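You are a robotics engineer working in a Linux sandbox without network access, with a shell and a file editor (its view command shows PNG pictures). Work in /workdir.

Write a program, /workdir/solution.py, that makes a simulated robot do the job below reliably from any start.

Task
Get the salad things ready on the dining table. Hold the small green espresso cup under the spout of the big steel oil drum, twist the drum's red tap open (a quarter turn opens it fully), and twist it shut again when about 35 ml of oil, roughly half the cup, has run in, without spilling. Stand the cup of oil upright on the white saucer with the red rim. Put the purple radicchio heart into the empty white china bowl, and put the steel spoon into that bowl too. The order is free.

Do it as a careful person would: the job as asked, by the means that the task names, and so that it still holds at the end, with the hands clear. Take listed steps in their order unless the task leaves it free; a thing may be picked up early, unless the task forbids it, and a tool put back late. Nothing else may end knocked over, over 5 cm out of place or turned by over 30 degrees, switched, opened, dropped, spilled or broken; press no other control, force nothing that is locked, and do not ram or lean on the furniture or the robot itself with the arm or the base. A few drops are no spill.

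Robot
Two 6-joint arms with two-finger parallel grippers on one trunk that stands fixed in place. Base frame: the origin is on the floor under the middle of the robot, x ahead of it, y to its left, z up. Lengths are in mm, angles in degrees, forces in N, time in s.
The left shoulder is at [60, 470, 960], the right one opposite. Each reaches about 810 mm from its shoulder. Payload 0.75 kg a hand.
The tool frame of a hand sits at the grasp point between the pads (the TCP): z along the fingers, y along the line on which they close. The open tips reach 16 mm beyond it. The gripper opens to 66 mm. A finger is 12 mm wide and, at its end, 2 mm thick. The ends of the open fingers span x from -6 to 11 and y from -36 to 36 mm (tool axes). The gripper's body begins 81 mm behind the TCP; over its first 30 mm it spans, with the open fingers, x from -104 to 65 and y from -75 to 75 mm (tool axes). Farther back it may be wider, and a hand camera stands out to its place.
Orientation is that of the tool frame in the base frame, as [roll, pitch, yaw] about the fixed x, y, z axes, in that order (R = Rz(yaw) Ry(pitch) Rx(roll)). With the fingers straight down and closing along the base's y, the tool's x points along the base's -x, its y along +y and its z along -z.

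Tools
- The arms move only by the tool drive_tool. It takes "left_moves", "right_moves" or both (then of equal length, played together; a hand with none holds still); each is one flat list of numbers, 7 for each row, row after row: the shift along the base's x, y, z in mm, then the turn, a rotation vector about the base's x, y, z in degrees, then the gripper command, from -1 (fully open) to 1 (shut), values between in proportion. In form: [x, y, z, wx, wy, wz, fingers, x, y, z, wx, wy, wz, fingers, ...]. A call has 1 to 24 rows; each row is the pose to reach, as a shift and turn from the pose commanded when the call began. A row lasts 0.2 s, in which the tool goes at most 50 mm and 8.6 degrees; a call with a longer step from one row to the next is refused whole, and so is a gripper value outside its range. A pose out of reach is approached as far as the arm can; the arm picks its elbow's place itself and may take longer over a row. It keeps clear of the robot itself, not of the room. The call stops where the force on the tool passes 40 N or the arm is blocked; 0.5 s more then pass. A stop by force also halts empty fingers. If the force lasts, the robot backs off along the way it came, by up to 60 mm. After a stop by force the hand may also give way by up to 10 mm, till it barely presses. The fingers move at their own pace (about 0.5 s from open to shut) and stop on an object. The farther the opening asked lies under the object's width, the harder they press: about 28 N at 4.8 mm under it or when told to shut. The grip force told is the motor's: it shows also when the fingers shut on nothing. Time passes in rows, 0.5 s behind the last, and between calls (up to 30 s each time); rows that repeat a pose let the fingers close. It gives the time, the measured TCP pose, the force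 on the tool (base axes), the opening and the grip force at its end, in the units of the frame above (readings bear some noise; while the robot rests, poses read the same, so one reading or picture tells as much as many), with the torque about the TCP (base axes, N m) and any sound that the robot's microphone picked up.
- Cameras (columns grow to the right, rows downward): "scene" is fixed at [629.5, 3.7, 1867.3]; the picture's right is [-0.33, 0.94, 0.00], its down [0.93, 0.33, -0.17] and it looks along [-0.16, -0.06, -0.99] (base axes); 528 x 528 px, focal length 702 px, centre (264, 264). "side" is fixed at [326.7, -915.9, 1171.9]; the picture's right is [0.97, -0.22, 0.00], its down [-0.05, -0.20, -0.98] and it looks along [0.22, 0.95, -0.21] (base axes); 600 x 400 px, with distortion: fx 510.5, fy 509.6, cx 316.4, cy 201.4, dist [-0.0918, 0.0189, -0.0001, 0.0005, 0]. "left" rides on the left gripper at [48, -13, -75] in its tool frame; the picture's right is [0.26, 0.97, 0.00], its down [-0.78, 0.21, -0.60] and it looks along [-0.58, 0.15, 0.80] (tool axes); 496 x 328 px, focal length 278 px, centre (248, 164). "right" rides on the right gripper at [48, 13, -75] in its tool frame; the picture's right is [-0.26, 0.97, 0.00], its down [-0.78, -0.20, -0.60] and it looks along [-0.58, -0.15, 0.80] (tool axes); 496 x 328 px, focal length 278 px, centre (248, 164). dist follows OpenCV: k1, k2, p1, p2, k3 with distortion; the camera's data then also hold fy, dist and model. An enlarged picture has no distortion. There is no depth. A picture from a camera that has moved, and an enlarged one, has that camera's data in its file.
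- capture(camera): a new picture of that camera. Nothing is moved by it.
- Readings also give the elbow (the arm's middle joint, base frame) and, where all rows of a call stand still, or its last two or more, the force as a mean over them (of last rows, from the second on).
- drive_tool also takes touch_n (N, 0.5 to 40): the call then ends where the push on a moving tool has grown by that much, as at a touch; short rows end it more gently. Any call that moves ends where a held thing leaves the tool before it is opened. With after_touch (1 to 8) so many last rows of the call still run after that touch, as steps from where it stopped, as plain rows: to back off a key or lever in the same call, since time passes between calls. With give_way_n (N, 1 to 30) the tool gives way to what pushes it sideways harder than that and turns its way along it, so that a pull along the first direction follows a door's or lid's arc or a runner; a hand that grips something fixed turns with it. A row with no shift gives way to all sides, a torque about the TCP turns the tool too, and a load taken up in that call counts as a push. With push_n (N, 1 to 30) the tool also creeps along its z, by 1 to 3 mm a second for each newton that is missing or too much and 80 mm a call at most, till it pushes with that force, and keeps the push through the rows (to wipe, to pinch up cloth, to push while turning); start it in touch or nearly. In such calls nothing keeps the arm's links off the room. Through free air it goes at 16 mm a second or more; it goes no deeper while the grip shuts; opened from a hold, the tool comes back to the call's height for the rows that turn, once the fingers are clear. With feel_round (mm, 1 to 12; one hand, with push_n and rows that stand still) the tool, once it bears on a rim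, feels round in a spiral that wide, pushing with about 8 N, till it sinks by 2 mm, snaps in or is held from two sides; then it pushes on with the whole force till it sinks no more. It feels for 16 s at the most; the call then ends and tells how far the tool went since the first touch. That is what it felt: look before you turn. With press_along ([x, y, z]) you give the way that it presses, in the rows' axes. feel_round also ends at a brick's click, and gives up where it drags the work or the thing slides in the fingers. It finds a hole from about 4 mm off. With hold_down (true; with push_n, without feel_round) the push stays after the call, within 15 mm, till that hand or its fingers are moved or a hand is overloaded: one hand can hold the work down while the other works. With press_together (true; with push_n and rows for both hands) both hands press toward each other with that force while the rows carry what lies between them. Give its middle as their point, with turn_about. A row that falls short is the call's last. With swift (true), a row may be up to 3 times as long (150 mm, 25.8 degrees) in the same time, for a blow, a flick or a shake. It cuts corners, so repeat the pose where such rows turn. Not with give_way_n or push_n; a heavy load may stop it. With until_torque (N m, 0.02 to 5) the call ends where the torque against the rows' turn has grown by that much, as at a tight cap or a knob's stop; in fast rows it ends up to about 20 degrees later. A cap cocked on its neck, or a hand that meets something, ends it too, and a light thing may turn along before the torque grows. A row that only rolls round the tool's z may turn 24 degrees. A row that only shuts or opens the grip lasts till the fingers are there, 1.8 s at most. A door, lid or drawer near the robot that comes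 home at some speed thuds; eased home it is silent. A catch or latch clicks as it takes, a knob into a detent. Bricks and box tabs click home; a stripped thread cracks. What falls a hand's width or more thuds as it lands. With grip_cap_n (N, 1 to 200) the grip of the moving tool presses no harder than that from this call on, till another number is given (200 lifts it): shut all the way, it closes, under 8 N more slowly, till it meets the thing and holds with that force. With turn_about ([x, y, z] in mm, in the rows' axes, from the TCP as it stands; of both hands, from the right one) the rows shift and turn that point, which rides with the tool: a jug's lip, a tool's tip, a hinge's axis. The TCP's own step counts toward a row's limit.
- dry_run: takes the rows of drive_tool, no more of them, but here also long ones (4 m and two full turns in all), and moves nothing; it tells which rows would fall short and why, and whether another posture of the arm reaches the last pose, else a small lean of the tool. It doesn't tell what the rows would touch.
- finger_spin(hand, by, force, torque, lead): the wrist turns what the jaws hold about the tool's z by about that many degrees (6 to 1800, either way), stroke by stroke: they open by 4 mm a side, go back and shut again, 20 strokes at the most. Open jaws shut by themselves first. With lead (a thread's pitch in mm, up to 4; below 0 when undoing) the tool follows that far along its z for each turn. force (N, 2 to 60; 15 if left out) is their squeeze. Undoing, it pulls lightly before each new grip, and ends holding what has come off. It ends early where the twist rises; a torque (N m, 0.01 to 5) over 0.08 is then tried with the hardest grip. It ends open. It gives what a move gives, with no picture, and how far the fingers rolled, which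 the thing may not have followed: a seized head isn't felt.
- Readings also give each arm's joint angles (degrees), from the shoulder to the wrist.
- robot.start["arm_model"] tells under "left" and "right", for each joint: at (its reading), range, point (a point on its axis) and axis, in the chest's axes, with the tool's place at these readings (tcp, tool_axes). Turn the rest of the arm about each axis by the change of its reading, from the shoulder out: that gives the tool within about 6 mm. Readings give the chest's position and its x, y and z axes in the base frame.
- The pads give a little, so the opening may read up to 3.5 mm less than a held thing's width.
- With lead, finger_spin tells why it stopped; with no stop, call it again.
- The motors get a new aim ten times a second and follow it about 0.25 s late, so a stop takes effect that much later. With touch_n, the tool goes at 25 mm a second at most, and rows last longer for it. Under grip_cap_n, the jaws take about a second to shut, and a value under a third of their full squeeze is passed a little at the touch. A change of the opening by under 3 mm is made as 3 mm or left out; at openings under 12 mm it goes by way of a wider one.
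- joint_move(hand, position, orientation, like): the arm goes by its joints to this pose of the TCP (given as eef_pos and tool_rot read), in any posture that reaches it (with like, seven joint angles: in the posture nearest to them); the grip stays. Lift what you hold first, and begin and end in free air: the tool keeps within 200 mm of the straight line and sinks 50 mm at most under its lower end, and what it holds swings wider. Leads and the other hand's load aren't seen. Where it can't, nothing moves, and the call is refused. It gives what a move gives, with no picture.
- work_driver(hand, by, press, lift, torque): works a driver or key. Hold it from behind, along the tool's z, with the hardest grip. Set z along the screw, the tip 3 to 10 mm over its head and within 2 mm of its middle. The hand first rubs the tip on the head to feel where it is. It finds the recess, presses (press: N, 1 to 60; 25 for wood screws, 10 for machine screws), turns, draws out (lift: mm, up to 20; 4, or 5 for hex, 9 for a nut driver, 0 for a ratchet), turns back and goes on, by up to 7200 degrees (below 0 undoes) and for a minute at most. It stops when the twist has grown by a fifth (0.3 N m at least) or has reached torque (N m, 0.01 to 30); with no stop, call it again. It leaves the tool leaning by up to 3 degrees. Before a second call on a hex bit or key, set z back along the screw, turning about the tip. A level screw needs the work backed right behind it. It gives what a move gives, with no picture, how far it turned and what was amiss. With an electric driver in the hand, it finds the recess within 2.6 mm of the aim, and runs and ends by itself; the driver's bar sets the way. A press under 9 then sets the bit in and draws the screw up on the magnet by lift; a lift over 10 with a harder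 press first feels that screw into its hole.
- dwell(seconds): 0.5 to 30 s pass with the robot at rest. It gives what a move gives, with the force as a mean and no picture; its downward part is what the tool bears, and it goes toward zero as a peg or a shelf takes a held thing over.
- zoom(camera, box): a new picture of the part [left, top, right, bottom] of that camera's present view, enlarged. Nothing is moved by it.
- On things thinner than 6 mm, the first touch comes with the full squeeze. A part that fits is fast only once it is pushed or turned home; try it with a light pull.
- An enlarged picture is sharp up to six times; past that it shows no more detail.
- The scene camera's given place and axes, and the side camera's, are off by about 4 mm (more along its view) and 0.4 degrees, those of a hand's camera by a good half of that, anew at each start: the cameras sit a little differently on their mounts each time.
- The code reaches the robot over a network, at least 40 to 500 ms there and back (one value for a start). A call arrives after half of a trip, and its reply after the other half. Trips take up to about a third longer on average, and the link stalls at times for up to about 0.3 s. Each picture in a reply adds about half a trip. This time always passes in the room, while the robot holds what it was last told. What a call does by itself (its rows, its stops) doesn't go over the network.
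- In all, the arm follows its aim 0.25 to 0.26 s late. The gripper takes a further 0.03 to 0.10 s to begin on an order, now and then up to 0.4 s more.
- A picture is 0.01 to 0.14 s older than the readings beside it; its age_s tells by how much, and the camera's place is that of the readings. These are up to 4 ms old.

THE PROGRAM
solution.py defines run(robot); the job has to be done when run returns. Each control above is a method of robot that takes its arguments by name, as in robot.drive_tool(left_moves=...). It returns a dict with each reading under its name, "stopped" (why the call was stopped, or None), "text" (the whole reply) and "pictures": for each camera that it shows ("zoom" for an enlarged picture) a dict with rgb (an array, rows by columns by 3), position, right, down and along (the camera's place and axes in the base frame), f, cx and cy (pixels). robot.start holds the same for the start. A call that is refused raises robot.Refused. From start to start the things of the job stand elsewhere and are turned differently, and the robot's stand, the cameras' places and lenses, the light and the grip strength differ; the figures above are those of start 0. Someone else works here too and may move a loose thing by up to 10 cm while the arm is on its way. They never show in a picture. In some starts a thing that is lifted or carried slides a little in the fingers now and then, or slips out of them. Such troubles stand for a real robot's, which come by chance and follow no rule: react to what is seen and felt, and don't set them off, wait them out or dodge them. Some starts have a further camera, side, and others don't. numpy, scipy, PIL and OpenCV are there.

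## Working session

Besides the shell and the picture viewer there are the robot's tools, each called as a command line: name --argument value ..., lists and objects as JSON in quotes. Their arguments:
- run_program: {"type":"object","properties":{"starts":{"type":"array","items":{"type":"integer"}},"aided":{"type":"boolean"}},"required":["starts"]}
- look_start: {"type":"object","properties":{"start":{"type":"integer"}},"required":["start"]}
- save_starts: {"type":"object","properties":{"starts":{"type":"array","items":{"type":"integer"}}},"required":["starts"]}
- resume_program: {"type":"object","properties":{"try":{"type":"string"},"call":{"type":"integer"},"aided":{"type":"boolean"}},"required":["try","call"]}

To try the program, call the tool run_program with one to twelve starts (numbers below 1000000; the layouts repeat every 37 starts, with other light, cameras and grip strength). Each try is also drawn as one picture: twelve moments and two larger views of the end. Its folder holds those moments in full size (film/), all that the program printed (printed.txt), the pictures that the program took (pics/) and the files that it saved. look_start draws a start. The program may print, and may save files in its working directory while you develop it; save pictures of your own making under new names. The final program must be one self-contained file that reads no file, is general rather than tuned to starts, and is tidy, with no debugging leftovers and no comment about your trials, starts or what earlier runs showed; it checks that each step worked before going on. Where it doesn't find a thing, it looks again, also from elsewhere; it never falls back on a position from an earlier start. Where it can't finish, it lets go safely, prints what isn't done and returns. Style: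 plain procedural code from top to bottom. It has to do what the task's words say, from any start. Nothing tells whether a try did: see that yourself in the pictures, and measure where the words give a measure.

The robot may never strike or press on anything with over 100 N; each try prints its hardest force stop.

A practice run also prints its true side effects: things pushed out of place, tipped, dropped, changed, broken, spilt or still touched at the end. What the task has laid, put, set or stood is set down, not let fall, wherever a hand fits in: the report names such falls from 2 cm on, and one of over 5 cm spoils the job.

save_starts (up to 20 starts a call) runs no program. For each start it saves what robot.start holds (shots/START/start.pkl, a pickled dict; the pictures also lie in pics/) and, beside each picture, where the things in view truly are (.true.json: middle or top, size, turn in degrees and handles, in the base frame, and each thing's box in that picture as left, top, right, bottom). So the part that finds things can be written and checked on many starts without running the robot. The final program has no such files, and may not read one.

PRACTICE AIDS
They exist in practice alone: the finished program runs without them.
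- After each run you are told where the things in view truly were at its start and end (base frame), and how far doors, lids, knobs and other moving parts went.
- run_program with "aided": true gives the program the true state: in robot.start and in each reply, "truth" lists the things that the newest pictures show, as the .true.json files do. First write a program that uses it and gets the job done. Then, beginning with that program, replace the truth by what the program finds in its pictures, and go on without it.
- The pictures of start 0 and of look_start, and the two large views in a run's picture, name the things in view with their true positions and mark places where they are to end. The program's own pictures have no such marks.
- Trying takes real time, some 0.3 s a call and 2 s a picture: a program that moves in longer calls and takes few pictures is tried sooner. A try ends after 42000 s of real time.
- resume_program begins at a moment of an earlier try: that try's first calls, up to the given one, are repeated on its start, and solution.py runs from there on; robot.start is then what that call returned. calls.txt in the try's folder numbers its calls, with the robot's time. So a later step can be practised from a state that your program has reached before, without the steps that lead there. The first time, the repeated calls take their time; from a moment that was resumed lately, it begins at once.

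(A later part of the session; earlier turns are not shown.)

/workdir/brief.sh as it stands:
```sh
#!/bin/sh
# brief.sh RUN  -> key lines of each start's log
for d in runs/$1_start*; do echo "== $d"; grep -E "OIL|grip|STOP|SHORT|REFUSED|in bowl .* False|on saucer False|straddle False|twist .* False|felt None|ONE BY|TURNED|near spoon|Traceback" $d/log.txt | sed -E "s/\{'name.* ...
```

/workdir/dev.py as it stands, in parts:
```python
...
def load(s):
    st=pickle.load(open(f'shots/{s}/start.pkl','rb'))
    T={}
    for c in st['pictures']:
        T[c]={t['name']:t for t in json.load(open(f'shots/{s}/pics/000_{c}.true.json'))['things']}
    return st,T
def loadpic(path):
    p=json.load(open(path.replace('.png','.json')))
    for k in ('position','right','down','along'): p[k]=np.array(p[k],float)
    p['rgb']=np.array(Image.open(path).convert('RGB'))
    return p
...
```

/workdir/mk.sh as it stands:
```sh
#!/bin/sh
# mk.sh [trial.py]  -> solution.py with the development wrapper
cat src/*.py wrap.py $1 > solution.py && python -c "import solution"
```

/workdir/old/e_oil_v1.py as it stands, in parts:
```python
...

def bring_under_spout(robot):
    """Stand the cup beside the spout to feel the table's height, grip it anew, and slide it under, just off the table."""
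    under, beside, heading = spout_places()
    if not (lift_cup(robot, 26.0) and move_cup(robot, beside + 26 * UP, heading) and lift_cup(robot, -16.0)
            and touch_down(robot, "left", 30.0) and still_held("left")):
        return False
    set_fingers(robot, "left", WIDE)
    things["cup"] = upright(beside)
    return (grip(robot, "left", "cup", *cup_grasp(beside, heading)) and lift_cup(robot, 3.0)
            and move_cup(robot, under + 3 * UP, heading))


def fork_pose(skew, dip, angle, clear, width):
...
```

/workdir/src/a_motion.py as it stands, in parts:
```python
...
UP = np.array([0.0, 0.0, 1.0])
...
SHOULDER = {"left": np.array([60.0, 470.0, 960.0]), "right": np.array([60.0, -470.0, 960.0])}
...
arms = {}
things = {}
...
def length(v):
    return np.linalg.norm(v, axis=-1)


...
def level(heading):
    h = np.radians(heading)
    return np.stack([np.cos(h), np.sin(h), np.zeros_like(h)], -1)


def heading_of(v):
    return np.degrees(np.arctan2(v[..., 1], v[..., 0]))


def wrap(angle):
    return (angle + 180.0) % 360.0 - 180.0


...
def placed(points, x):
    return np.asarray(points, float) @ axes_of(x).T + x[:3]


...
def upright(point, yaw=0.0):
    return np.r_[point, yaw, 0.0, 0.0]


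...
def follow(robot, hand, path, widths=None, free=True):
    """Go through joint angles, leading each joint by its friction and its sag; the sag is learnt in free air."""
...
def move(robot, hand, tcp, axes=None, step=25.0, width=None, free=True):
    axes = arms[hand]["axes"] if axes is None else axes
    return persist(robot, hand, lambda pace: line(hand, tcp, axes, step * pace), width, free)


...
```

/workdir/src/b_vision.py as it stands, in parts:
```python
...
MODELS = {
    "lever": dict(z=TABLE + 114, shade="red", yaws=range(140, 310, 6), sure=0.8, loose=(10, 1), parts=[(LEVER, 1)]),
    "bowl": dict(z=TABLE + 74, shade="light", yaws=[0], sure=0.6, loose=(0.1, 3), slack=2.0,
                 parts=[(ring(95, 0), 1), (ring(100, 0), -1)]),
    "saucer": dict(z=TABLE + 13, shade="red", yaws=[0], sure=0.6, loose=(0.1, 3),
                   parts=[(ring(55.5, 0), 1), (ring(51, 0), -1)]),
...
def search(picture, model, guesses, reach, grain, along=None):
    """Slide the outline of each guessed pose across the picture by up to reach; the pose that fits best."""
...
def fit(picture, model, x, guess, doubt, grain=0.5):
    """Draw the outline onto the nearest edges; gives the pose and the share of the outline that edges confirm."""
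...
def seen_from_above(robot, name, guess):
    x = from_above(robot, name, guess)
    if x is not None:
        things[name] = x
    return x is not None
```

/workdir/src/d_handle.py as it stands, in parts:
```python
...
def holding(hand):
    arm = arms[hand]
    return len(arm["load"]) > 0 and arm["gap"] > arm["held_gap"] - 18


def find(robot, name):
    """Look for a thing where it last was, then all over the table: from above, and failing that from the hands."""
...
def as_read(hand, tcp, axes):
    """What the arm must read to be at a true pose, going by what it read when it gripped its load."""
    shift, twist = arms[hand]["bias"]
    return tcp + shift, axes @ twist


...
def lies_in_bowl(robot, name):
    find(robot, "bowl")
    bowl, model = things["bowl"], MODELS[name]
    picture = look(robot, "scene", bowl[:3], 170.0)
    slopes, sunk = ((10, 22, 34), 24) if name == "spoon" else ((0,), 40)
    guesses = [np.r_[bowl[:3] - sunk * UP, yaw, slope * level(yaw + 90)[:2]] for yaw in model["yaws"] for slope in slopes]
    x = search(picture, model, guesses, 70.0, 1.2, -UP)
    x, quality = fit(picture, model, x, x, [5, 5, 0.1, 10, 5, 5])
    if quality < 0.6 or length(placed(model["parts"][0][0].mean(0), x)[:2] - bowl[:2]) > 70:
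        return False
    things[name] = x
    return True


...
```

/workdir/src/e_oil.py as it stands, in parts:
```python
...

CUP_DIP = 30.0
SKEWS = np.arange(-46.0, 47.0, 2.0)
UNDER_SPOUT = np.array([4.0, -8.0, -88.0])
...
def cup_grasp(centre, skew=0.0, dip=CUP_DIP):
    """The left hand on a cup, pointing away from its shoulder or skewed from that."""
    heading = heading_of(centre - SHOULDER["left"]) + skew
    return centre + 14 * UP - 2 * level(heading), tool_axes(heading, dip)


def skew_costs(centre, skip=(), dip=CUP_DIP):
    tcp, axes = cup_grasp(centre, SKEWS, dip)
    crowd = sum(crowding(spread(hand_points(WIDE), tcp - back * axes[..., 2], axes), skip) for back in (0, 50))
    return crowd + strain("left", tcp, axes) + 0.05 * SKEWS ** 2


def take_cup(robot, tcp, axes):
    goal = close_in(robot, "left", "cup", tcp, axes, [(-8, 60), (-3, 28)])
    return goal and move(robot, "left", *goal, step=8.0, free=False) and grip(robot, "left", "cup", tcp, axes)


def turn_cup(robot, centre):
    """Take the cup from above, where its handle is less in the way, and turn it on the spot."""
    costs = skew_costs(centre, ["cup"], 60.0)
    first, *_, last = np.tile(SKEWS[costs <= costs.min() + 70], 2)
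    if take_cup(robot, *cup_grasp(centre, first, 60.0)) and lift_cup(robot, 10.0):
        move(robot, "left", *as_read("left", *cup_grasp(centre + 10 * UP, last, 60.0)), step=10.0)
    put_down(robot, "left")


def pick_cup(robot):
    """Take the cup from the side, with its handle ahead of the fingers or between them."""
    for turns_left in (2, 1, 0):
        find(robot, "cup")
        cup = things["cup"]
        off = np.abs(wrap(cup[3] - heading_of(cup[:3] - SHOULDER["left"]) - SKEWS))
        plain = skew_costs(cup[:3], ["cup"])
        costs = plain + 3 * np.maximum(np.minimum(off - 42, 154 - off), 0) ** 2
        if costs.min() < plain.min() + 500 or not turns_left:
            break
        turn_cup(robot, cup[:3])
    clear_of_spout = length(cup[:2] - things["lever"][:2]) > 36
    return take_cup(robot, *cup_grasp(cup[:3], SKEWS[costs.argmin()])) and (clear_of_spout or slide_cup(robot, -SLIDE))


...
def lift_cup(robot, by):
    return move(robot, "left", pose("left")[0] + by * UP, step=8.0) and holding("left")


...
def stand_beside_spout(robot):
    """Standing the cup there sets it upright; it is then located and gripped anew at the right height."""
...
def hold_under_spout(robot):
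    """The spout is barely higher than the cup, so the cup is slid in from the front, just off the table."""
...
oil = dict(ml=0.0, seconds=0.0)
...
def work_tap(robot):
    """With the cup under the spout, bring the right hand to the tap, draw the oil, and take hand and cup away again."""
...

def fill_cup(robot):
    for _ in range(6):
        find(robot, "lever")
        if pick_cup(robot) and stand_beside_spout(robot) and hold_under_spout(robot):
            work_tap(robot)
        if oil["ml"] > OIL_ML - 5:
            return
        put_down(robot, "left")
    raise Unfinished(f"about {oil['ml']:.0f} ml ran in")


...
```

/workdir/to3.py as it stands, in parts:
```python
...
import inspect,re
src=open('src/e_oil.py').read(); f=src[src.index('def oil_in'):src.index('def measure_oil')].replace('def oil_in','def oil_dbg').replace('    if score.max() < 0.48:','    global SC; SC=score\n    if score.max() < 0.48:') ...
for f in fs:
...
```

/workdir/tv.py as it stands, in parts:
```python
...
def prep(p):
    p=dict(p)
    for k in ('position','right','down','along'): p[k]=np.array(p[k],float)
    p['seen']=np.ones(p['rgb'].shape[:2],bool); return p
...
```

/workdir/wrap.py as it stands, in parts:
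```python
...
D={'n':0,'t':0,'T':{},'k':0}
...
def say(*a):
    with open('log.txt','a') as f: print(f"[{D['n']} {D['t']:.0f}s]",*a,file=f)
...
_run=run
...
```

View /tmp/m.png

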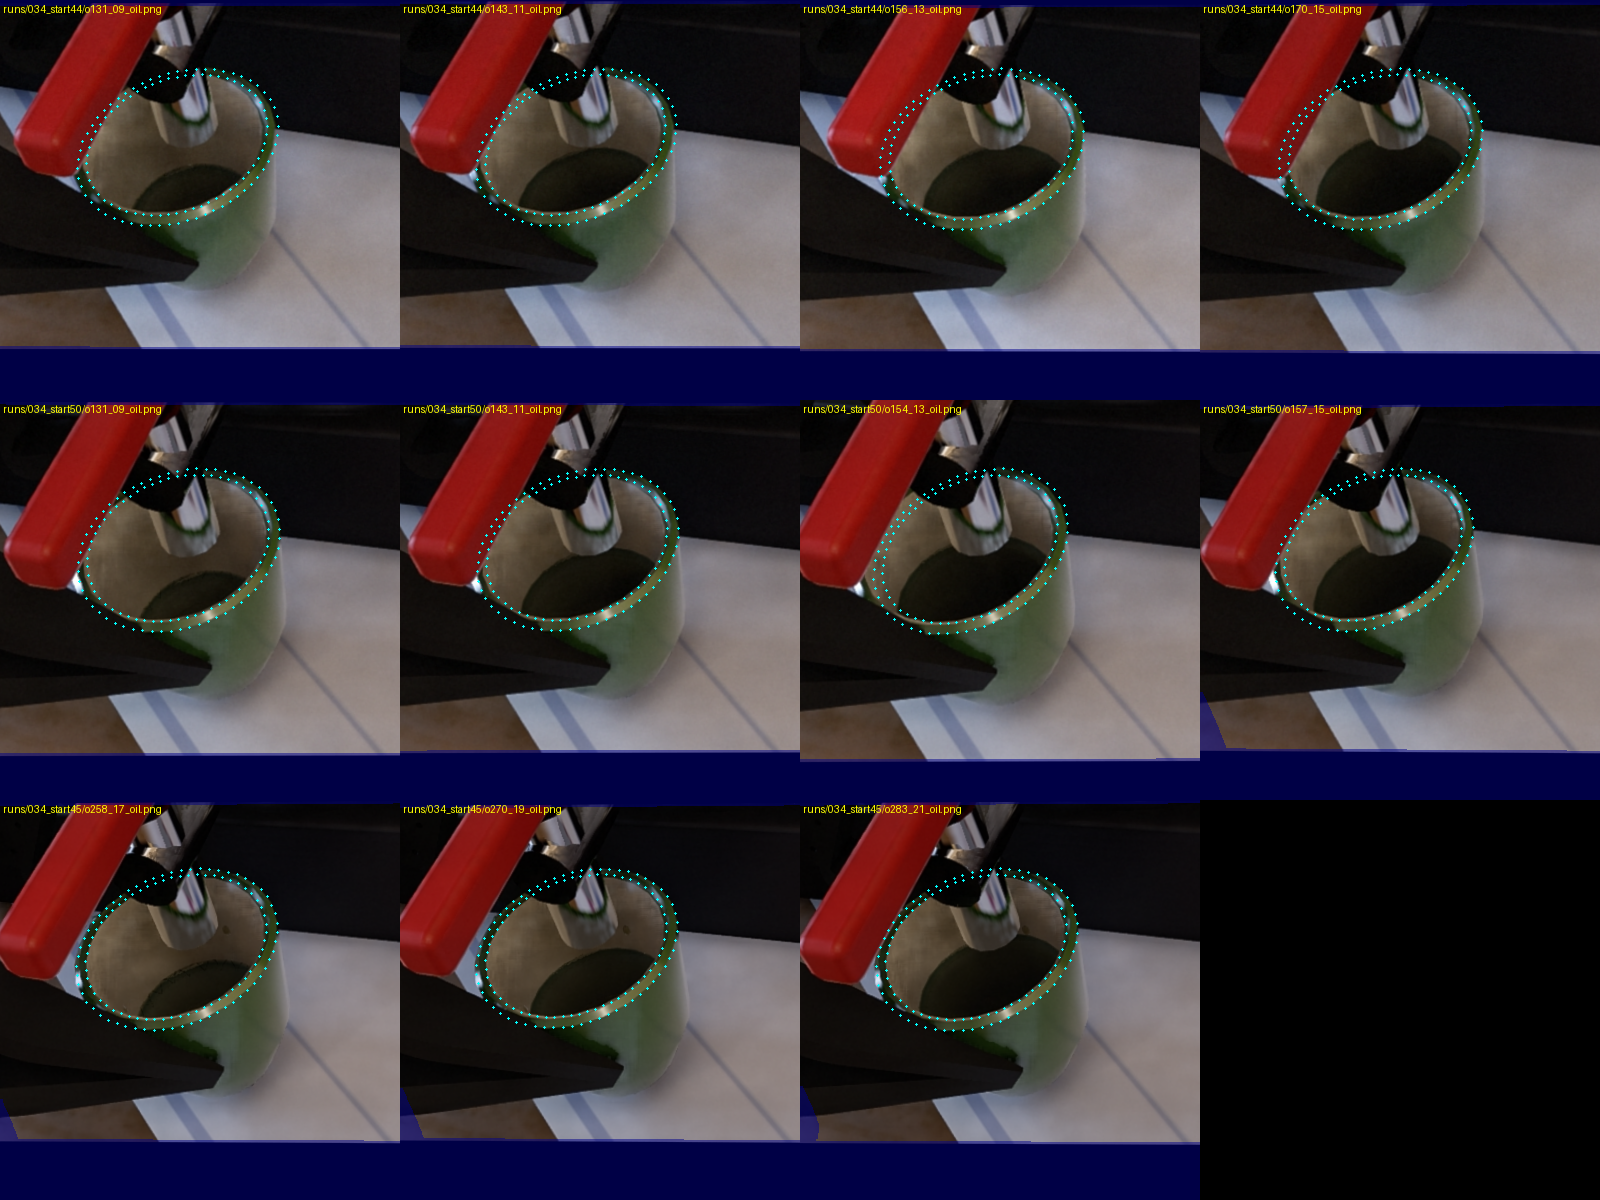

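```bash
cd /workdir && cat tr4.py; grep -h "bowlfit" runs/03[0-4]*/log.txt | grep -oE "q[01]\.[0-9]+" | sort | tr '\n' ' '; cat > tb.py <<'EOF'
exec(open('tv.py').read().split("def one")[0])
import re,json
# spoon/radicchio quality in an EMPTY bowl (first zoom of the bowl in each run)
for d in sorted(glob.glob('runs/03[34]*')):
    l=[l for l in open(d+'/log.txt') if 'top bowl' in l][0]
    b=upright([float(v) for v in re.findall(r'-?\d+\.?\d*',l.split('top bowl')[1])[:3]])
    p=prep(dev.loadpic(d+'/pics/006_zoom.png')); o=''
    for name in ('spoon','radicchio'):
        model=MODELS[name]
        slopes, sunk = ((10, 22, 34), 24) if name == "spoon" else ((0,), 40)
        guesses = [np.r_[b[:3] - sunk * UP, yaw, slope * level(yaw + 90)[:2]] for yaw in model["yaws"] for slope in slopes]
        x = search(p, model, guesses, 70.0, 1.2, -UP); x, q = fit(p, model, x, x, [5, 5, 0.1, 10, 5, 5])
        o+=f' {name} {q:.2f} d{length(placed(model["parts"][0][0].mean(0), x)[:2] - b[:2]):.0f}'
    print(d[5:],o)
EOF
python tb.py
```

```text
def pour_out(robot):
    lift_cup(robot,60.)
    t,R=pose('left'); move(robot,'left',t+[-110,-20,0],R)
    q=arms['left']['joints']; follow(robot,'left',[q+[0,0,0,0,0,0,k] for k in np.arange(5,170,5)*np.sign(-q[6])]); robot.dwell(seconds=10)
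def trial(robot):
    restore(robot,'022_start7/state_094')
    pour_out(robot)
q0.00 q0.00 q0.58 q0.62 q0.63 q0.65 q0.68 q0.75 q0.77 q0.79 q0.80 q0.80 q0.84 q0.84 q0.85 q0.86 q0.88 q0.88 q0.90 q0.91 q0.91 q0.91 q0.92 q0.92 q0.92 q0.92 q0.92 q0.92 q0.92 q0.92 q0.93 q0.93 q0.93 q0.93 q0.93 q0.94 q0.96 q0.97 q0.97 q0.97 q0.98 q0.98 q0.98 q1.00 q1.00 q1.00 q1.00 q1.00 q1.00 q1.00 q1.00 q1.00 q1.00 q1.00 033_start38  spoon 0.22 d96 radicchio 0.00 d23
033_start39  spoon 0.17 d88 radicchio 0.00 d70
033_start41  spoon 0.22 d96 radicchio 0.00 d68
033_start42  spoon 0.19 d96 radicchio 0.00 d69
033_start43  spoon 0.18 d92 radicchio 0.00 d25
033_start63  spoon 0.28 d88 radicchio 0.00 d67
034_start38  spoon 0.22 d96 radicchio 0.00 d23
034_start42  spoon 0.19 d95 radicchio 0.00 d69
034_start44  spoon 0.23 d91 radicchio 0.00 d19
034_start45  spoon 0.19 d91 radicchio 0.00 d45
034_start47  spoon 0.19 d94 radicchio 0.00 d11
034_start48  spoon 0.18 d96 radicchio 0.00 d22
034_start50  spoon 0.21 d93 radicchio 0.00 d22
034_start51  spoon 0.23 d99 radicchio 0.00 d70
034_start52  spoon 0.20 d91 radicchio 0.00 d23
034_start53  spoon 0.18 d98 radicchio 0.00 d23
034_start54  spoon 0.21 d93 radicchio 0.00 d25
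034_start63  spoon 0.28 d87 radicchio 0.00 d70
```

```bash
cd /workdir && cat > tturn.py <<'EOF'
exec(open('tv.py').read().split("def one")[0])
import pickle
a,t,s,o=pickle.load(open(glob.glob('runs/034_start45/state_0[89]*hold*')[0],'rb')); arms.update(a); things.update(t)
np.set_printoptions(precision=0)
for c in ([581.5,35.3,816],[549.7,102.3,816],[595,70,816]):
    c=np.array(c,float); print(c)
    for dip in (30,45,52,60): print(dip,skew_costs(c,['cup'],float(dip))[::3])
print(SKEWS[::3])
EOF
python tturn.py
```

```text
[582.  35. 816.]
30 [8640. 6680. 4274. 2669. 2001. 1596.  930.  661.  594.  491.  318.  188.  107.  104.  101.  105.]
45 [7455. 6014. 4714. 3756. 3012. 2516. 2015. 1523. 1162.  827.  751.  562.  385.  247.  163.  142.]
52 [6887. 5627. 4662. 3991. 3579. 3176. 2507. 2063. 1748. 1331.  973.  867.  655.  458.  347.  371.]
60 [22134. 12433.  4944.  4023.  3835.  3898.  3522.  2618.  2313.  2110.  1798.  1301.  1027.   910.  1948. 13200.]
[550. 102. 816.]
30 [2264. 1404. 1003.  764.  501.  368.  305.  263.   60.   21.   10.   20.   34.   51.   72.   97.]
45 [2034. 1164.  639.  450.  284.  146.   49.    2.    0.    3.   10.   20.   34.   51.   72.   97.]
52 [1557.  915.  501.  297.  180.   84.   26.    1.    0.    3.   10.   20.   34.   51.   72.  124.]
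60 [1467.  815.  477.  271.  129.   46.    5.    1.    0.    3.   10.   20.   34.   54.  109.  184.]
[595.  70. 816.]
30 [11983.  9078.  6385.  4432.  2578.  1506.   738.   418.   267.    75.    36.    72.    92.   110.   134.   166.]
45 [10933.  8500.  6023.  4368.  2947.  1961.  1172.   614.   324.   192.   225.   374.   484.   617.   801.   886.]
52 [10868.  8738.  6352.  4635.  3515.  2347.  1471.   923.   568.   488.   546.   602.   809.  1028.  1206.  1218.]
60 [11902.  8745.  7083.  5117.  3864.  3108.  2201.  1519.  1221.  1056.   949.  1171.  1347.  1405.  1106.  1383.]
[-46. -40. -34. -28. -22. -16. -10.  -4.   2.   8.  14.  20.  26.  32.  38.  44.]
```

```bash
cd /workdir && python - <<'EOF'
def sub(path,a,b):
    s=open(path).read(); assert s.count(a)==1,(path,a,s.count(a)); open(path,'w').write(s.replace(a,b))
sub('src/d_handle.py','if quality < 0.6 or length(placed','if quality < 0.42 or length(placed')
sub('src/e_oil.py','CUP_DIP = 30.0\n','CUP_DIP, TURNING_DIP = 30.0, 60.0\n')
sub('src/e_oil.py','''def turn_cup(robot, centre):
    """Take the cup from above, where its handle is less in the way, and turn it on the spot."""
    costs = skew_costs(centre, ["cup"], 60.0)
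    first, *_, last = np.tile(SKEWS[costs <= costs.min() + 70], 2)
    if take_cup(robot, *cup_grasp(centre, first, 60.0)) and lift_cup(robot, 10.0):
        move(robot, "left", *as_read("left", *cup_grasp(centre + 10 * UP, last, 60.0)), step=10.0)
''','''def turn_cup(robot, centre, skews):
    """Take the cup from above, where its handle is less in the way, and turn it on the spot."""
    if take_cup(robot, *cup_grasp(centre, skews[0], TURNING_DIP)) and lift_cup(robot, 10.0):
        move(robot, "left", *as_read("left", *cup_grasp(centre + 10 * UP, skews[-1], TURNING_DIP)), step=10.0)
''')
sub('src/e_oil.py','''    for turns_left in (2, 1, 0):
        find(robot, "cup")''','''    find(robot, "lever")
    for turns_left in (2, 1, 0):
        find(robot, "cup")''')
sub('src/e_oil.py','''        plain = skew_costs(cup[:3], ["cup"])
''','''        plain, steep = (skew_costs(cup[:3], ["cup"], dip) for dip in (CUP_DIP, TURNING_DIP))
''')
sub('src/e_oil.py','''        if costs.min() < plain.min() + 500 or not turns_left:
            break
        turn_cup(robot, cup[:3])''','''        if costs.min() < max(plain.min() + 500, steep.min()) or not turns_left:
            break
        turn_cup(robot, cup[:3], SKEWS[steep <= steep.min() + 70])''')
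sub('src/e_oil.py','''def fill_cup(robot):
    for _ in range(6):
        find(robot, "lever")
        if pick_cup(robot) and stand_beside_spout(robot) and hold_under_spout(robot):
            work_tap(robot)
''','''def bring_under_spout(robot):
    for _ in range(3):
        if holding("left") and stand_beside_spout(robot) and hold_under_spout(robot):
            return True
    return False


def fill_cup(robot):
    for _ in range(5):
        if pick_cup(robot) and bring_under_spout(robot):
            work_tap(robot)
''')
EOF
cat > moved.py <<'EOF'
import sys,glob,re,numpy as np
for d in sorted(sum([glob.glob(f'runs/{r}*') for r in sys.argv[1:]],[])):
    last={}; out=[]
    try: L=open(d+'/log.txt').readlines()
    except: continue
    held=set()
    for l in L:
        m=re.match(r'\[(\d+) .*?\] (top|near) (\w+) .* true \[([^]]*)\]',l)
        g=re.search(r'grip (\w+)',l)
        if g: held.add(g[1])
        if m and m[3] not in held:
            p=np.array(m[4].split(),float)[:2]
            if m[3] in last and np.linalg.norm(p-last[m[3]])>12: out.append(f'{m[3]}@{m[1]} {p-last[m[3]]}')
            last[m[3]]=p
    if out: print(d,out)
EOF
python moved.py 024 026 03
cat > tr7.py <<'EOF'

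def trial(robot):
    _run(robot); say('POUR OUT', oil, D['T'].get('espresso cup'))
    things.pop('saucer',None); find(robot,'saucer'); s=things['saucer'][:3]; things.pop('saucer')
    seen_from_above(robot,'cup',s+21*UP); c=things['cup']
    off=np.abs(wrap(c[3]-heading_of(c[:3]-SHOULDER['left'])-SKEWS))
    k=(skew_costs(c[:3],['cup'])+3*np.maximum(np.minimum(off-42,154-off),0)**2).argmin()
    if not take_cup(robot,*cup_grasp(c[:3],SKEWS[k])): print('no pour'); return
    lift_cup(robot,90.)
    q=arms['left']['joints']; follow(robot,'left',[q+[0,0,0,0,0,0,k] for k in np.arange(5,170,5)*(1 if q[6]<0 else -1)]); robot.dwell(seconds=10)
    print('read',round(oil['ml'],1))
EOF
./mk.sh tr7.py
```

```text
runs/026_start26 ['bowl@37 [ -4. -21.]']
runs/030_start10 ['bowl@52 [ -9. -33.]']
runs/030_start26 ['bowl@37 [  1. -30.]']
runs/031_start63 ['bowl@41 [ -5. -13.]']
```

run_program --starts '[55,57,58,59,60,61,62,40,74,75,76,77]' --aided true

```text
start 55: the program ran to its end; ended at 438 s after 200 calls; force stops 0; side effects: my cup tipped; my cup is still touched; picture: runs/035_start55/film.png
truly, at the start (base frame, mm): espresso cup middle [460.0, 134.0, 816.0], turned 135.0 degrees; saucer middle [403.0, 4.0, 797.0], turned 109.0 degrees; radicchio heart middle [658.0, -35.0, 816.0], turned 135.0 degrees; china bowl middle [700.0, -219.0, 829.0], turned 135.0 degrees; spoon middle [530.0, -132.0, 799.0], turned 36.0 degrees; oil tap middle [592.0, 54.0, 904.0], turned to 0.0 degrees (shut 0.0, open 90.0)
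truly, at the end (base frame, mm): espresso cup middle [412.0, -7.0, 942.0], turned 136.0 degrees; saucer middle [403.0, 4.0, 797.0], turned 109.0 degrees; radicchio heart middle [674.0, -242.0, 834.0], turned 142.0 degrees; china bowl middle [699.0, -219.0, 829.0], turned 136.0 degrees; spoon middle [710.0, -173.0, 845.0], turned -109.0 degrees; oil tap middle [594.0, 53.0, 904.0], turned to -0.0 degrees (shut 0.0, open 90.0); oil drum middle [718.0, 182.0, 1032.0], turned -44.0 degrees; board game box middle [742.0, 207.0, 816.0], turned 136.0 degrees
truly, parts that move: oil tap turns from 0 (shut) to 90 (open) degrees: 0 at the start, 0 to 0 on the way, -0 at the end
read 33.8

start 57: the program ran to its end; ended at 367 s after 203 calls; force stops 0; side effects: my cup tipped; my cup is still touched; picture: runs/035_start57/film.png
truly, at the start (base frame, mm): espresso cup middle [460.0, 134.0, 816.0], turned 135.0 degrees; saucer middle [491.0, -4.0, 797.0], turned -34.0 degrees; radicchio heart middle [658.0, -35.0, 816.0], turned 135.0 degrees; china bowl middle [700.0, -219.0, 829.0], turned 135.0 degrees; spoon middle [516.0, -120.0, 799.0], turned -135.0 degrees; oil tap middle [592.0, 54.0, 904.0], turned to 0.0 degrees (shut 0.0, open 90.0)
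truly, at the end (base frame, mm): espresso cup middle [503.0, -15.0, 954.0], turned 156.0 degrees; saucer middle [491.0, -4.0, 797.0], turned -34.0 degrees; radicchio heart middle [668.0, -218.0, 823.0], turned 171.0 degrees; china bowl middle [698.0, -222.0, 829.0], turned 135.0 degrees; spoon middle [732.0, -191.0, 846.0], turned -122.0 degrees; oil tap middle [593.0, 54.0, 904.0], turned to -0.0 degrees (shut 0.0, open 90.0); oil drum middle [718.0, 181.0, 1032.0], turned -44.0 degrees; board game box middle [742.0, 206.0, 816.0], turned 136.0 degrees; peach middle [905.0, -31.0, 918.0], turned 40.0 degrees; peach middle [899.0, -109.0, 915.0], turned -85.0 degrees; oil drum lid middle [742.0, 206.0, 1214.0], turned -44.0 degrees; peach middle [932.0, -76.0, 968.0], turned -130.0 degrees
truly, parts that move: oil tap turns from 0 (shut) to 90 (open) degrees: 0 at the start, 0 to 0 on the way, -0 at the end
read 34.3

start 58: the program ran to its end; ended at 376 s after 213 calls; force stops 2, the hardest at 40 N; side effects: my cup tipped; tureen was pushed out of place; my cup is still touched; picture: runs/035_start58/film.png
truly, at the start (base frame, mm): espresso cup middle [458.0, 103.0, 816.0], turned -48.0 degrees; saucer middle [382.0, 28.0, 797.0], turned 135.0 degrees; radicchio heart middle [658.0, -35.0, 816.0], turned 135.0 degrees; china bowl middle [700.0, -219.0, 829.0], turned 135.0 degrees; spoon middle [491.0, -75.0, 799.0], turned -138.0 degrees; oil tap middle [592.0, 54.0, 904.0], turned to 0.0 degrees (shut 0.0, open 90.0)
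truly, at the end (base frame, mm): espresso cup middle [392.0, 11.0, 927.0], turned 10.0 degrees; saucer middle [382.0, 28.0, 797.0], turned 135.0 degrees; radicchio heart middle [718.0, -249.0, 826.0], turned 141.0 degrees; china bowl middle [752.0, -252.0, 829.0], turned 145.0 degrees; spoon middle [747.0, -212.0, 840.0], turned -73.0 degrees; oil tap middle [591.0, 54.0, 904.0], turned to -0.0 degrees (shut 0.0, open 90.0); oil drum middle [717.0, 181.0, 1032.0], turned -45.0 degrees; board game box middle [742.0, 205.0, 816.0], turned 135.0 degrees
truly, parts that move: oil tap turns from 0 (shut) to 90 (open) degrees: 0 at the start, 0 to 0 on the way, -0 at the end
read 32.6

start 59: the program ran to its end; ended at 336 s after 195 calls; force stops 0; side effects: my cup tipped; my cup is still touched; picture: runs/035_start59/film.png
truly, at the start (base frame, mm): espresso cup middle [429.0, 86.0, 816.0], turned -53.0 degrees; saucer middle [331.0, 37.0, 797.0], turned -43.0 degrees; radicchio heart middle [658.0, -35.0, 816.0], turned 135.0 degrees; china bowl middle [700.0, -219.0, 829.0], turned 135.0 degrees; spoon middle [529.0, -118.0, 799.0], turned -134.0 degrees; oil tap middle [592.0, 54.0, 904.0], turned to 0.0 degrees (shut 0.0, open 90.0)
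truly, at the end (base frame, mm): espresso cup middle [346.0, 17.0, 931.0], turned -24.0 degrees; saucer middle [331.0, 37.0, 797.0], turned -43.0 degrees; radicchio heart middle [662.0, -217.0, 830.0], turned 133.0 degrees; china bowl middle [698.0, -222.0, 829.0], turned 135.0 degrees; spoon middle [743.0, -238.0, 845.0], turned 167.0 degrees; oil tap middle [593.0, 53.0, 904.0], turned to -0.0 degrees (shut 0.0, open 90.0); oil drum middle [718.0, 181.0, 1032.0], turned -44.0 degrees
truly, parts that move: oil tap turns from 0 (shut) to 90 (open) degrees: 0 at the start, 0 to 0 on the way, -0 at the end
read 33.4

start 60: the program ran to its end; ended at 356 s after 206 calls; force stops 1, the hardest at 40 N; side effects: my cup tipped; my cup is still touched; picture: runs/035_start60/film.png
truly, at the start (base frame, mm): espresso cup middle [460.0, 134.0, 816.0], turned 135.0 degrees; saucer middle [388.0, -8.0, 797.0], turned -30.0 degrees; radicchio heart middle [658.0, -35.0, 816.0], turned 135.0 degrees; china bowl middle [700.0, -219.0, 829.0], turned 135.0 degrees; spoon middle [513.0, -110.0, 799.0], turned 74.0 degrees; oil tap middle [592.0, 54.0, 904.0], turned to 0.0 degrees (shut 0.0, open 90.0)
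truly, at the end (base frame, mm): espresso cup middle [393.0, -19.0, 941.0], turned 144.0 degrees; saucer middle [388.0, -8.0, 797.0], turned -30.0 degrees; radicchio heart middle [666.0, -201.0, 829.0], turned 104.0 degrees; china bowl middle [696.0, -221.0, 829.0], turned 136.0 degrees; spoon middle [718.0, -268.0, 847.0], turned 132.0 degrees; oil tap middle [593.0, 53.0, 904.0], turned to 0.0 degrees (shut 0.0, open 90.0); oil drum middle [718.0, 181.0, 1032.0], turned -44.0 degrees; board game box middle [742.0, 206.0, 816.0], turned 136.0 degrees
truly, parts that move: oil tap turns from 0 (shut) to 90 (open) degrees: 0 at the start, 0 to 3.8 on the way, 0 at the end
read 34.3

start 61: the program ran to its end; ended at 408 s after 219 calls; force stops 6, the hardest at 40 N; side effects: my cup tipped; my cup is still touched; picture: runs/035_start61/film.png
truly, at the start (base frame, mm): espresso cup middle [460.0, 134.0, 816.0], turned 135.0 degrees; saucer middle [375.0, -4.0, 797.0], turned 35.0 degrees; radicchio heart middle [658.0, -35.0, 816.0], turned 135.0 degrees; china bowl middle [700.0, -219.0, 829.0], turned 135.0 degrees; spoon middle [532.0, -137.0, 799.0], turned 30.0 degrees; oil tap middle [592.0, 54.0, 904.0], turned to 0.0 degrees (shut 0.0, open 90.0)
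truly, at the end (base frame, mm): espresso cup middle [372.0, -21.0, 940.0], turned 147.0 degrees; saucer middle [375.0, -4.0, 797.0], turned 35.0 degrees; radicchio heart middle [699.0, -247.0, 824.0], turned 132.0 degrees; china bowl middle [700.0, -220.0, 829.0], turned 135.0 degrees; spoon middle [705.0, -162.0, 849.0], turned -109.0 degrees; oil tap middle [592.0, 55.0, 904.0], turned to 0.0 degrees (shut 0.0, open 90.0); oil drum middle [718.0, 181.0, 1032.0], turned -45.0 degrees; board game box middle [743.0, 206.0, 816.0], turned 135.0 degrees
truly, parts that move: oil tap turns from 0 (shut) to 90 (open) degrees: 0 at the start, 0 to 0.9 on the way, 0 at the end
read 35.1

start 62: the program ran to its end; ended at 402 s after 209 calls; force stops 3, the hardest at 40 N; side effects: my cup tipped; my cup is still touched; picture: runs/035_start62/film.png
truly, at the start (base frame, mm): espresso cup middle [460.0, 134.0, 816.0], turned 135.0 degrees; saucer middle [443.0, -21.0, 797.0], turned -138.0 degrees; radicchio heart middle [658.0, -35.0, 816.0], turned 135.0 degrees; china bowl middle [700.0, -219.0, 829.0], turned 135.0 degrees; spoon middle [516.0, -120.0, 799.0], turned -135.0 degrees; oil tap middle [592.0, 54.0, 904.0], turned to 0.0 degrees (shut 0.0, open 90.0); oil drum middle [718.0, 181.0, 1032.0], turned -45.0 degrees; oil drum lid middle [743.0, 206.0, 1214.0], turned -45.0 degrees
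truly, at the end (base frame, mm): espresso cup middle [450.0, -30.0, 941.0], turned 149.0 degrees; saucer middle [443.0, -21.0, 797.0], turned -138.0 degrees; radicchio heart middle [674.0, -217.0, 827.0], turned 97.0 degrees; china bowl middle [697.0, -230.0, 829.0], turned 130.0 degrees; spoon middle [735.0, -274.0, 848.0], turned 127.0 degrees; oil tap middle [592.0, 54.0, 904.0], turned to -0.0 degrees (shut 0.0, open 90.0); oil drum middle [718.0, 181.0, 1032.0], turned -45.0 degrees; board game box middle [742.0, 206.0, 816.0], turned 135.0 degrees
truly, parts that move: oil tap turns from 0 (shut) to 90 (open) degrees: 0 at the start, 0 to 0 on the way, -0 at the end
solution.py:1391: UserWarning: Gimbal lock detected. Setting third angle to zero since it is not possible to uniquely determine all angles.
  r=f(*a,**k); after(r,*a,**k); return r
read 33.4

start 40: the program ran to its end; ended at 436 s after 242 calls; force stops 0; side effects: my cup tipped; my cup is still touched; picture: runs/035_start40/film.png
truly, at the start (base frame, mm): espresso cup middle [531.0, 134.0, 816.0], turned 135.0 degrees; saucer middle [432.0, 53.0, 797.0], turned -125.0 degrees; radicchio heart middle [672.0, -69.0, 816.0], turned 102.0 degrees; china bowl middle [771.0, -219.0, 829.0], turned 135.0 degrees; spoon middle [557.0, -47.0, 799.0], turned 50.0 degrees; oil tap middle [662.0, 54.0, 904.0], turned to 0.0 degrees (shut 0.0, open 90.0)
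truly, at the end (base frame, mm): espresso cup middle [435.0, 43.0, 943.0], turned 173.0 degrees; saucer middle [432.0, 53.0, 797.0], turned -125.0 degrees; radicchio heart middle [741.0, -205.0, 824.0], turned 95.0 degrees; china bowl middle [769.0, -219.0, 829.0], turned 135.0 degrees; spoon middle [793.0, -259.0, 845.0], turned 94.0 degrees; oil tap middle [662.0, 54.0, 904.0], turned to -0.0 degrees (shut 0.0, open 90.0); oil drum middle [789.0, 181.0, 1032.0], turned -45.0 degrees; board game box middle [813.0, 205.0, 816.0], turned 135.0 degrees
truly, parts that move: oil tap turns from 0 (shut) to 90 (open) degrees: 0 at the start, 0 to 0 on the way, -0 at the end
Not done: the cup is not half full of oil (about 0 ml ran in).
read 0.0

start 74: the program ran to its end; ended at 462 s after 208 calls; force stops 0; side effects: my cup tipped; my cup is still touched; picture: runs/035_start74/film.png
truly, at the start (base frame, mm): espresso cup middle [405.0, 144.0, 816.0], turned -47.0 degrees; saucer middle [497.0, 15.0, 797.0], turned -154.0 degrees; radicchio heart middle [658.0, -35.0, 816.0], turned 135.0 degrees; china bowl middle [700.0, -219.0, 829.0], turned 135.0 degrees; spoon middle [546.0, -146.0, 799.0], turned -149.0 degrees; oil tap middle [592.0, 55.0, 904.0], turned to 0.0 degrees (shut 0.0, open 90.0)
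truly, at the end (base frame, mm): espresso cup middle [518.0, -1.0, 931.0], turned 11.0 degrees; saucer middle [497.0, 15.0, 797.0], turned -154.0 degrees; radicchio heart middle [676.0, -245.0, 826.0], turned 127.0 degrees; china bowl middle [699.0, -224.0, 829.0], turned 136.0 degrees; spoon middle [738.0, -203.0, 846.0], turned -166.0 degrees; oil tap middle [593.0, 55.0, 904.0], turned to -0.0 degrees (shut 0.0, open 90.0); oil drum middle [718.0, 182.0, 1032.0], turned -45.0 degrees; board game box middle [743.0, 207.0, 816.0], turned 136.0 degrees; peach middle [905.0, -31.0, 918.0], turned 40.0 degrees; peach middle [899.0, -109.0, 915.0], turned -85.0 degrees; oil drum lid middle [743.0, 207.0, 1214.0], turned -45.0 degrees; peach middle [932.0, -76.0, 968.0], turned -130.0 degrees
truly, parts that move: oil tap turns from 0 (shut) to 90 (open) degrees: 0 at the start, 0 to 2.9 on the way, -0 at the end
read 34.3

start 75: the program ran to its end; ended at 385 s after 197 calls; force stops 0; side effects: my cup tipped; my cup is still touched; picture: runs/035_start75/film.png
truly, at the start (base frame, mm): espresso cup middle [460.0, 134.0, 816.0], turned 135.0 degrees; saucer middle [354.0, 48.0, 797.0], turned 89.0 degrees; radicchio heart middle [658.0, -35.0, 816.0], turned 135.0 degrees; china bowl middle [700.0, -219.0, 829.0], turned 135.0 degrees; spoon middle [515.0, -81.0, 799.0], turned -72.0 degrees; oil tap middle [592.0, 54.0, 904.0], turned to 0.0 degrees (shut 0.0, open 90.0)
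truly, at the end (base frame, mm): espresso cup middle [360.0, 38.0, 949.0], turned 142.0 degrees; saucer middle [354.0, 48.0, 797.0], turned 89.0 degrees; radicchio heart middle [682.0, -249.0, 833.0], turned 116.0 degrees; china bowl middle [700.0, -222.0, 829.0], turned 135.0 degrees; spoon middle [723.0, -188.0, 844.0], turned -128.0 degrees; oil tap middle [594.0, 53.0, 904.0], turned to -0.0 degrees (shut 0.0, open 90.0); oil drum middle [718.0, 182.0, 1032.0], turned -44.0 degrees; board game box middle [742.0, 207.0, 816.0], turned 136.0 degrees
truly, parts that move: oil tap turns from 0 (shut) to 90 (open) degrees: 0 at the start, 0 to 0 on the way, -0 at the end
read 33.8

start 76: the program ran to its end; ended at 600 s after 305 calls; force stops 0; side effects: my cup tipped; my cup is still touched; picture: runs/035_start76/film.png
truly, at the start (base frame, mm): espresso cup middle [467.0, 96.0, 816.0], turned 140.0 degrees; saucer middle [381.0, 4.0, 797.0], turned -69.0 degrees; radicchio heart middle [658.0, -35.0, 816.0], turned 135.0 degrees; china bowl middle [700.0, -219.0, 829.0], turned 135.0 degrees; spoon middle [505.0, -98.0, 799.0], turned -158.0 degrees; oil tap middle [592.0, 54.0, 904.0], turned to 0.0 degrees (shut 0.0, open 90.0)
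truly, at the end (base frame, mm): espresso cup middle [380.0, -13.0, 939.0], turned 175.0 degrees; saucer middle [381.0, 3.0, 797.0], turned -69.0 degrees; radicchio heart middle [667.0, -227.0, 826.0], turned 116.0 degrees; china bowl middle [698.0, -221.0, 829.0], turned 134.0 degrees; spoon middle [727.0, -187.0, 845.0], turned -104.0 degrees; oil tap middle [593.0, 54.0, 904.0], turned to 0.0 degrees (shut 0.0, open 90.0); oil drum middle [718.0, 181.0, 1032.0], turned -45.0 degrees; board game box middle [743.0, 206.0, 816.0], turned 135.0 degrees
truly, parts that move: oil tap turns from 0 (shut) to 90 (open) degrees: 0 at the start, 0 to 0 on the way, 0 at the end
read 33.0

start 77: the program ran to its end; ended at 362 s after 197 calls; force stops 1, the hardest at 40 N; side effects: my cup tipped; my cup is still touched; picture: runs/035_start77/film.png
truly, at the start (base frame, mm): espresso cup middle [531.0, 134.0, 816.0], turned 135.0 degrees; saucer middle [432.0, 53.0, 797.0], turned -125.0 degrees; radicchio heart middle [672.0, -69.0, 816.0], turned 102.0 degrees; china bowl middle [771.0, -219.0, 829.0], turned 135.0 degrees; spoon middle [557.0, -47.0, 799.0], turned 50.0 degrees; oil tap middle [662.0, 54.0, 904.0], turned to 0.0 degrees (shut 0.0, open 90.0)
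truly, at the end (base frame, mm): espresso cup middle [431.0, 39.0, 945.0], turned 155.0 degrees; saucer middle [432.0, 53.0, 797.0], turned -125.0 degrees; radicchio heart middle [747.0, -194.0, 825.0], turned 118.0 degrees; china bowl middle [766.0, -223.0, 829.0], turned 134.0 degrees; spoon middle [783.0, -262.0, 844.0], turned 99.0 degrees; oil tap middle [660.0, 60.0, 904.0], turned to -0.0 degrees (shut 0.0, open 90.0); oil drum middle [789.0, 184.0, 1032.0], turned -46.0 degrees; board game box middle [814.0, 208.0, 816.0], turned 134.0 degrees
truly, parts that move: oil tap turns from 0 (shut) to 90 (open) degrees: 0 at the start, 0 to 0.4 on the way, -0 at the end
read 34.7
```

```bash
cd /workdir; python moved.py 035; ./brief.sh 035 | sed -E 's/ bias \[[^]]*\]//g; s/\[([0-9]+) [0-9]+s\]/\1/g; s/STOPPED drive_tool stopped in row [0-9]+ \((.)[a-z]* hand\): the force[^;]*/FORCE \1/g; s/near spoon //; s/ elev [0-9]+ //g' | cut -c1-1100
```

```text
runs/035_start58 ['bowl@35 [ 55. -33.]']
== runs/035_start40
18 q0.93 err [ 8.9  9.7 -0. ]; 26 grip spoon True 5.0; 52 grip radicchio True 56.6; 76 grip cup True 52.1; 100 grip cup True 52.4; 103   l 23 at [613.1 108.  858.4] [-34.  34.   2.] err [ 1.  -0.6 -0.3] rot 0.3 gap 52.4 q [ 33.  43.  ; 129 grip cup True 51.5; 154 grip cup True 52.4; 156   l 15 at [620.2 104.4 860.6] [-33.  34.   2.] err [3.2 2.1 0.6] rot 1.9 gap 52.4 q [ 33.  44.  79.; 182 grip cup True 52.1; 209 grip cup True 51.8; 237 grip cup True 52.9; 
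== runs/035_start55
18 q0.82 err [3.1 1.6 0. ]; 26 grip spoon True 0.0; 53 grip radicchio True 55.8; 79 grip cup True 52.8; 90 grip cup True 52.5; 129 OIL 12.9; 141 OIL 24.7; 153 OIL 33.8; 195 grip cup True 54.8; 
== runs/035_start57
18 q0.85 err [ 1.3 -2.6 -0.1]; 26 grip spoon True 4.6; 51 grip radicchio True 61.5; 76 grip cup True 53.2; 87 grip cup True 52.4; 130 OIL 11.2; 142 OIL 27.5; 155 OIL 34.3; 190 SHORT ["left hand out of reach, approached as far as the arm can: row 14 (row 14: the arm can't tak; 191   l 22 at [500.6 189.1 976.7] [-32.  33.   7.] err [ 55.1 123.9  76.6] rot 22.8 gap 66.0 q [ 33.   ; 198 grip cup True 54.7; 
== runs/035_start58
18 q0.84 err [ 1.5  5.8 -0. ]; 26 grip spoon True 6.0; 28 FORCE r; 28   r 19 at [514.4 -83.  879. ] [29. 84. -4.] err [-176.   168.1  -56.4] rot 73.1 gap 6.0 q [41. 54. 39; 29 FORCE r; 29   r 39 at [526.9 -92.3 881.9] [23. 82. -5.] err [-163.5  158.8  -53.5] rot 67.8 gap 6.0 q [40. 53. 40; 33 ONE BY ONE; 59 grip radicchio True 55.9; 84 grip cup True 52.2; 97 grip cup True 53.4; 138 OIL 11.5; 152 OIL 25.9; 165 OIL 32.6; 208 grip cup True 52.4; 
== runs/035_start59
18 q0.75 err [-0.7 -2.2 -0. ]; 26 grip spoon True 5.4; 50 grip radicchio True 58.2; 74 grip cup True 54.6; 85 grip cup True 54.3; 124 OIL 11.9; 136 OIL 25.1; 149 OIL 33.4; 190 grip cup True 54.3; 
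== runs/035_start60
19 q0.82 err [-1.8 -5.8 -0.1]; 27 grip spoon True 7.3; 52 grip radicchio True 57.8; 62 FORCE r; 62   r 27 at [ 652.7 -214.9  928.7] [-6. 65.  1.] err [ 282.5  200.4 -131.2] rot 19.5 gap 65.7 q [ 27. ; 79 grip cup True 52.1; 91 grip cup True 52.1; 132 OIL 12.6; 146 OIL 26.3; 160 OIL 34.3; 201 grip cup True 53.1; 
== runs/035_start61
18 q0.86 err [-3.9  0.8 -0. ]; 26 grip spoon True 0.0; 37 FORCE r; 37   r 8 at [ 698.  -174.5  876.2] [ 13.  53. 133.] err [ 22.5   3.8 -74.2] rot 0.9 gap 33.9 q [ 27.  59; 38 FORCE r; 38   r 14 at [ 693.1 -175.7  879.7] [ 12.  54. 132.] err [ 17.6   2.6 -70.7] rot 1.6 gap 33.9 q [ 28.  5; 40 FORCE r; 40   r 15 at [ 696.8 -174.1  911.2] [ 13.  51. 133.] err [  0.2  -0.  -86.9] rot 6.7 gap 33.9 q [ 28.  5; 42 ONE BY ONE; 59 grip radicchio True 53.7; 68 FORCE r; 68   r 8 at [ 696.7 -248.   840.8] [ 31.  63. -14.] err [ 14.9   9.3 -79.4] rot 0.3 gap 66.0 q [ 17.  6; 70 FORCE r; 70   r 26 at [ 679.3 -257.6  911.2] [ 31.  64. -14.] err [ 309.1  157.7 -148.7] rot 35.1 gap 66.0 q [ 1; 71 FORCE r; 71   r 57 at [ 675.6 -261.8  906.2] [ 31.  65. -14.] err [ 305.4  153.5 -153.7] rot 34.9 gap 66.0 q [ 1; 75 ONE BY ONE; 92 grip cup True 51.6; 104 grip cup True 51.9; 151 OIL 12.9; 163 OIL 25.9; 174 OIL 35.1; 214 grip cup True 54.3; 
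== runs/035_start62
18 q0.91 err [  1.4 -16.   -0. ]; 26 grip spoon True 0.0; 52 grip radicchio True 56.8; 62 FORCE r; 62   r 27 at [ 655.2 -224.3  921.1] [-7. 65.  2.] err [ 285.   191.  -138.8] rot 21.1 gap 65.8 q [ 26. ; 63 FORCE r; 63   r 59 at [ 654.  -226.7  920.1] [-7. 66.  2.] err [ 283.8  188.6 -139.8] rot 21.0 gap 65.8 q [ 26. ; 65 FORCE r; 65   r 15 at [ 655.8 -225.1  959.2] [-2. 63.  6.] err [   8.6    5.3 -107.8] rot 9.3 gap 65.8 q [ 26.  ; 67 ONE BY ONE; 84 grip cup True 52.5; 95 grip cup True 52.2; 136 OIL 11.2; 148 OIL 25.1; 163 OIL 33.4; 204 grip cup True 53.4; 
== runs/035_start74
18 q0.88 err [-2.6 -4.5 -0.1]; 26 grip spoon True 5.8; 49 grip radicchio True 56.2; 74 grip cup True 52.2; 85 grip cup True 52.2; 129 OIL 12.2; 149 OIL 28.4; 163 OIL 34.3; 203 grip cup True 52.2; 
== runs/035_start75
19 q0.84 err [-8.3 -2.9 -0.1]; 27 grip spoon True 6.8; 52 grip radicchio True 58.3; 77 grip cup True 52.1; 88 grip cup True 51.9; 127 OIL 10.6; 138 OIL 25.5; 149 OIL 33.8; 192 grip cup True 54.6; 
== runs/035_start76
18 q0.94 err [-0.9  4.5  0. ]; 26 grip spoon True 0.0; 39 in bowl spoon False None ; 52 near spoon q0.56 err [-188.8  -67.9  -47. ]; 60 grip spoon True 0.0; 76 in bowl spoon False None ; 89 near spoon q0.54 err [-182.7  -68.4  -47. ]; 102 near spoon q0.54 err [-151.5  342.6  -47. ]; 121 near spoon q0.55 err [-182.7  -68.5  -47. ]; 129 grip spoon True 0.0; 156 grip radicchio True 55.8; 181 grip cup True 54.6; 193 grip cup True 54.2; 231 OIL 11.2; 244 OIL 26.3; 257 OIL 33.0; 300 grip cup True 53.6; 
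== runs/035_start77
18 q0.93 err [ 8.7 -0.6  0. ]; 26 grip spoon True 1.1; 51 grip radicchio True 55.0; 75 grip cup True 52.3; 87 grip cup True 52.2; 112 FORCE r; 112   r 2 at [642.7  45.9 917. ] [ 48.  14. 180.] err [0.1 0.7 0.1] rot 0.3 gap 6.2 q [39. 64. 40. 92. ; 125 OIL 11.5; 137 OIL 23.0; 150 OIL 34.7; 192 grip cup True 54.4; 
```

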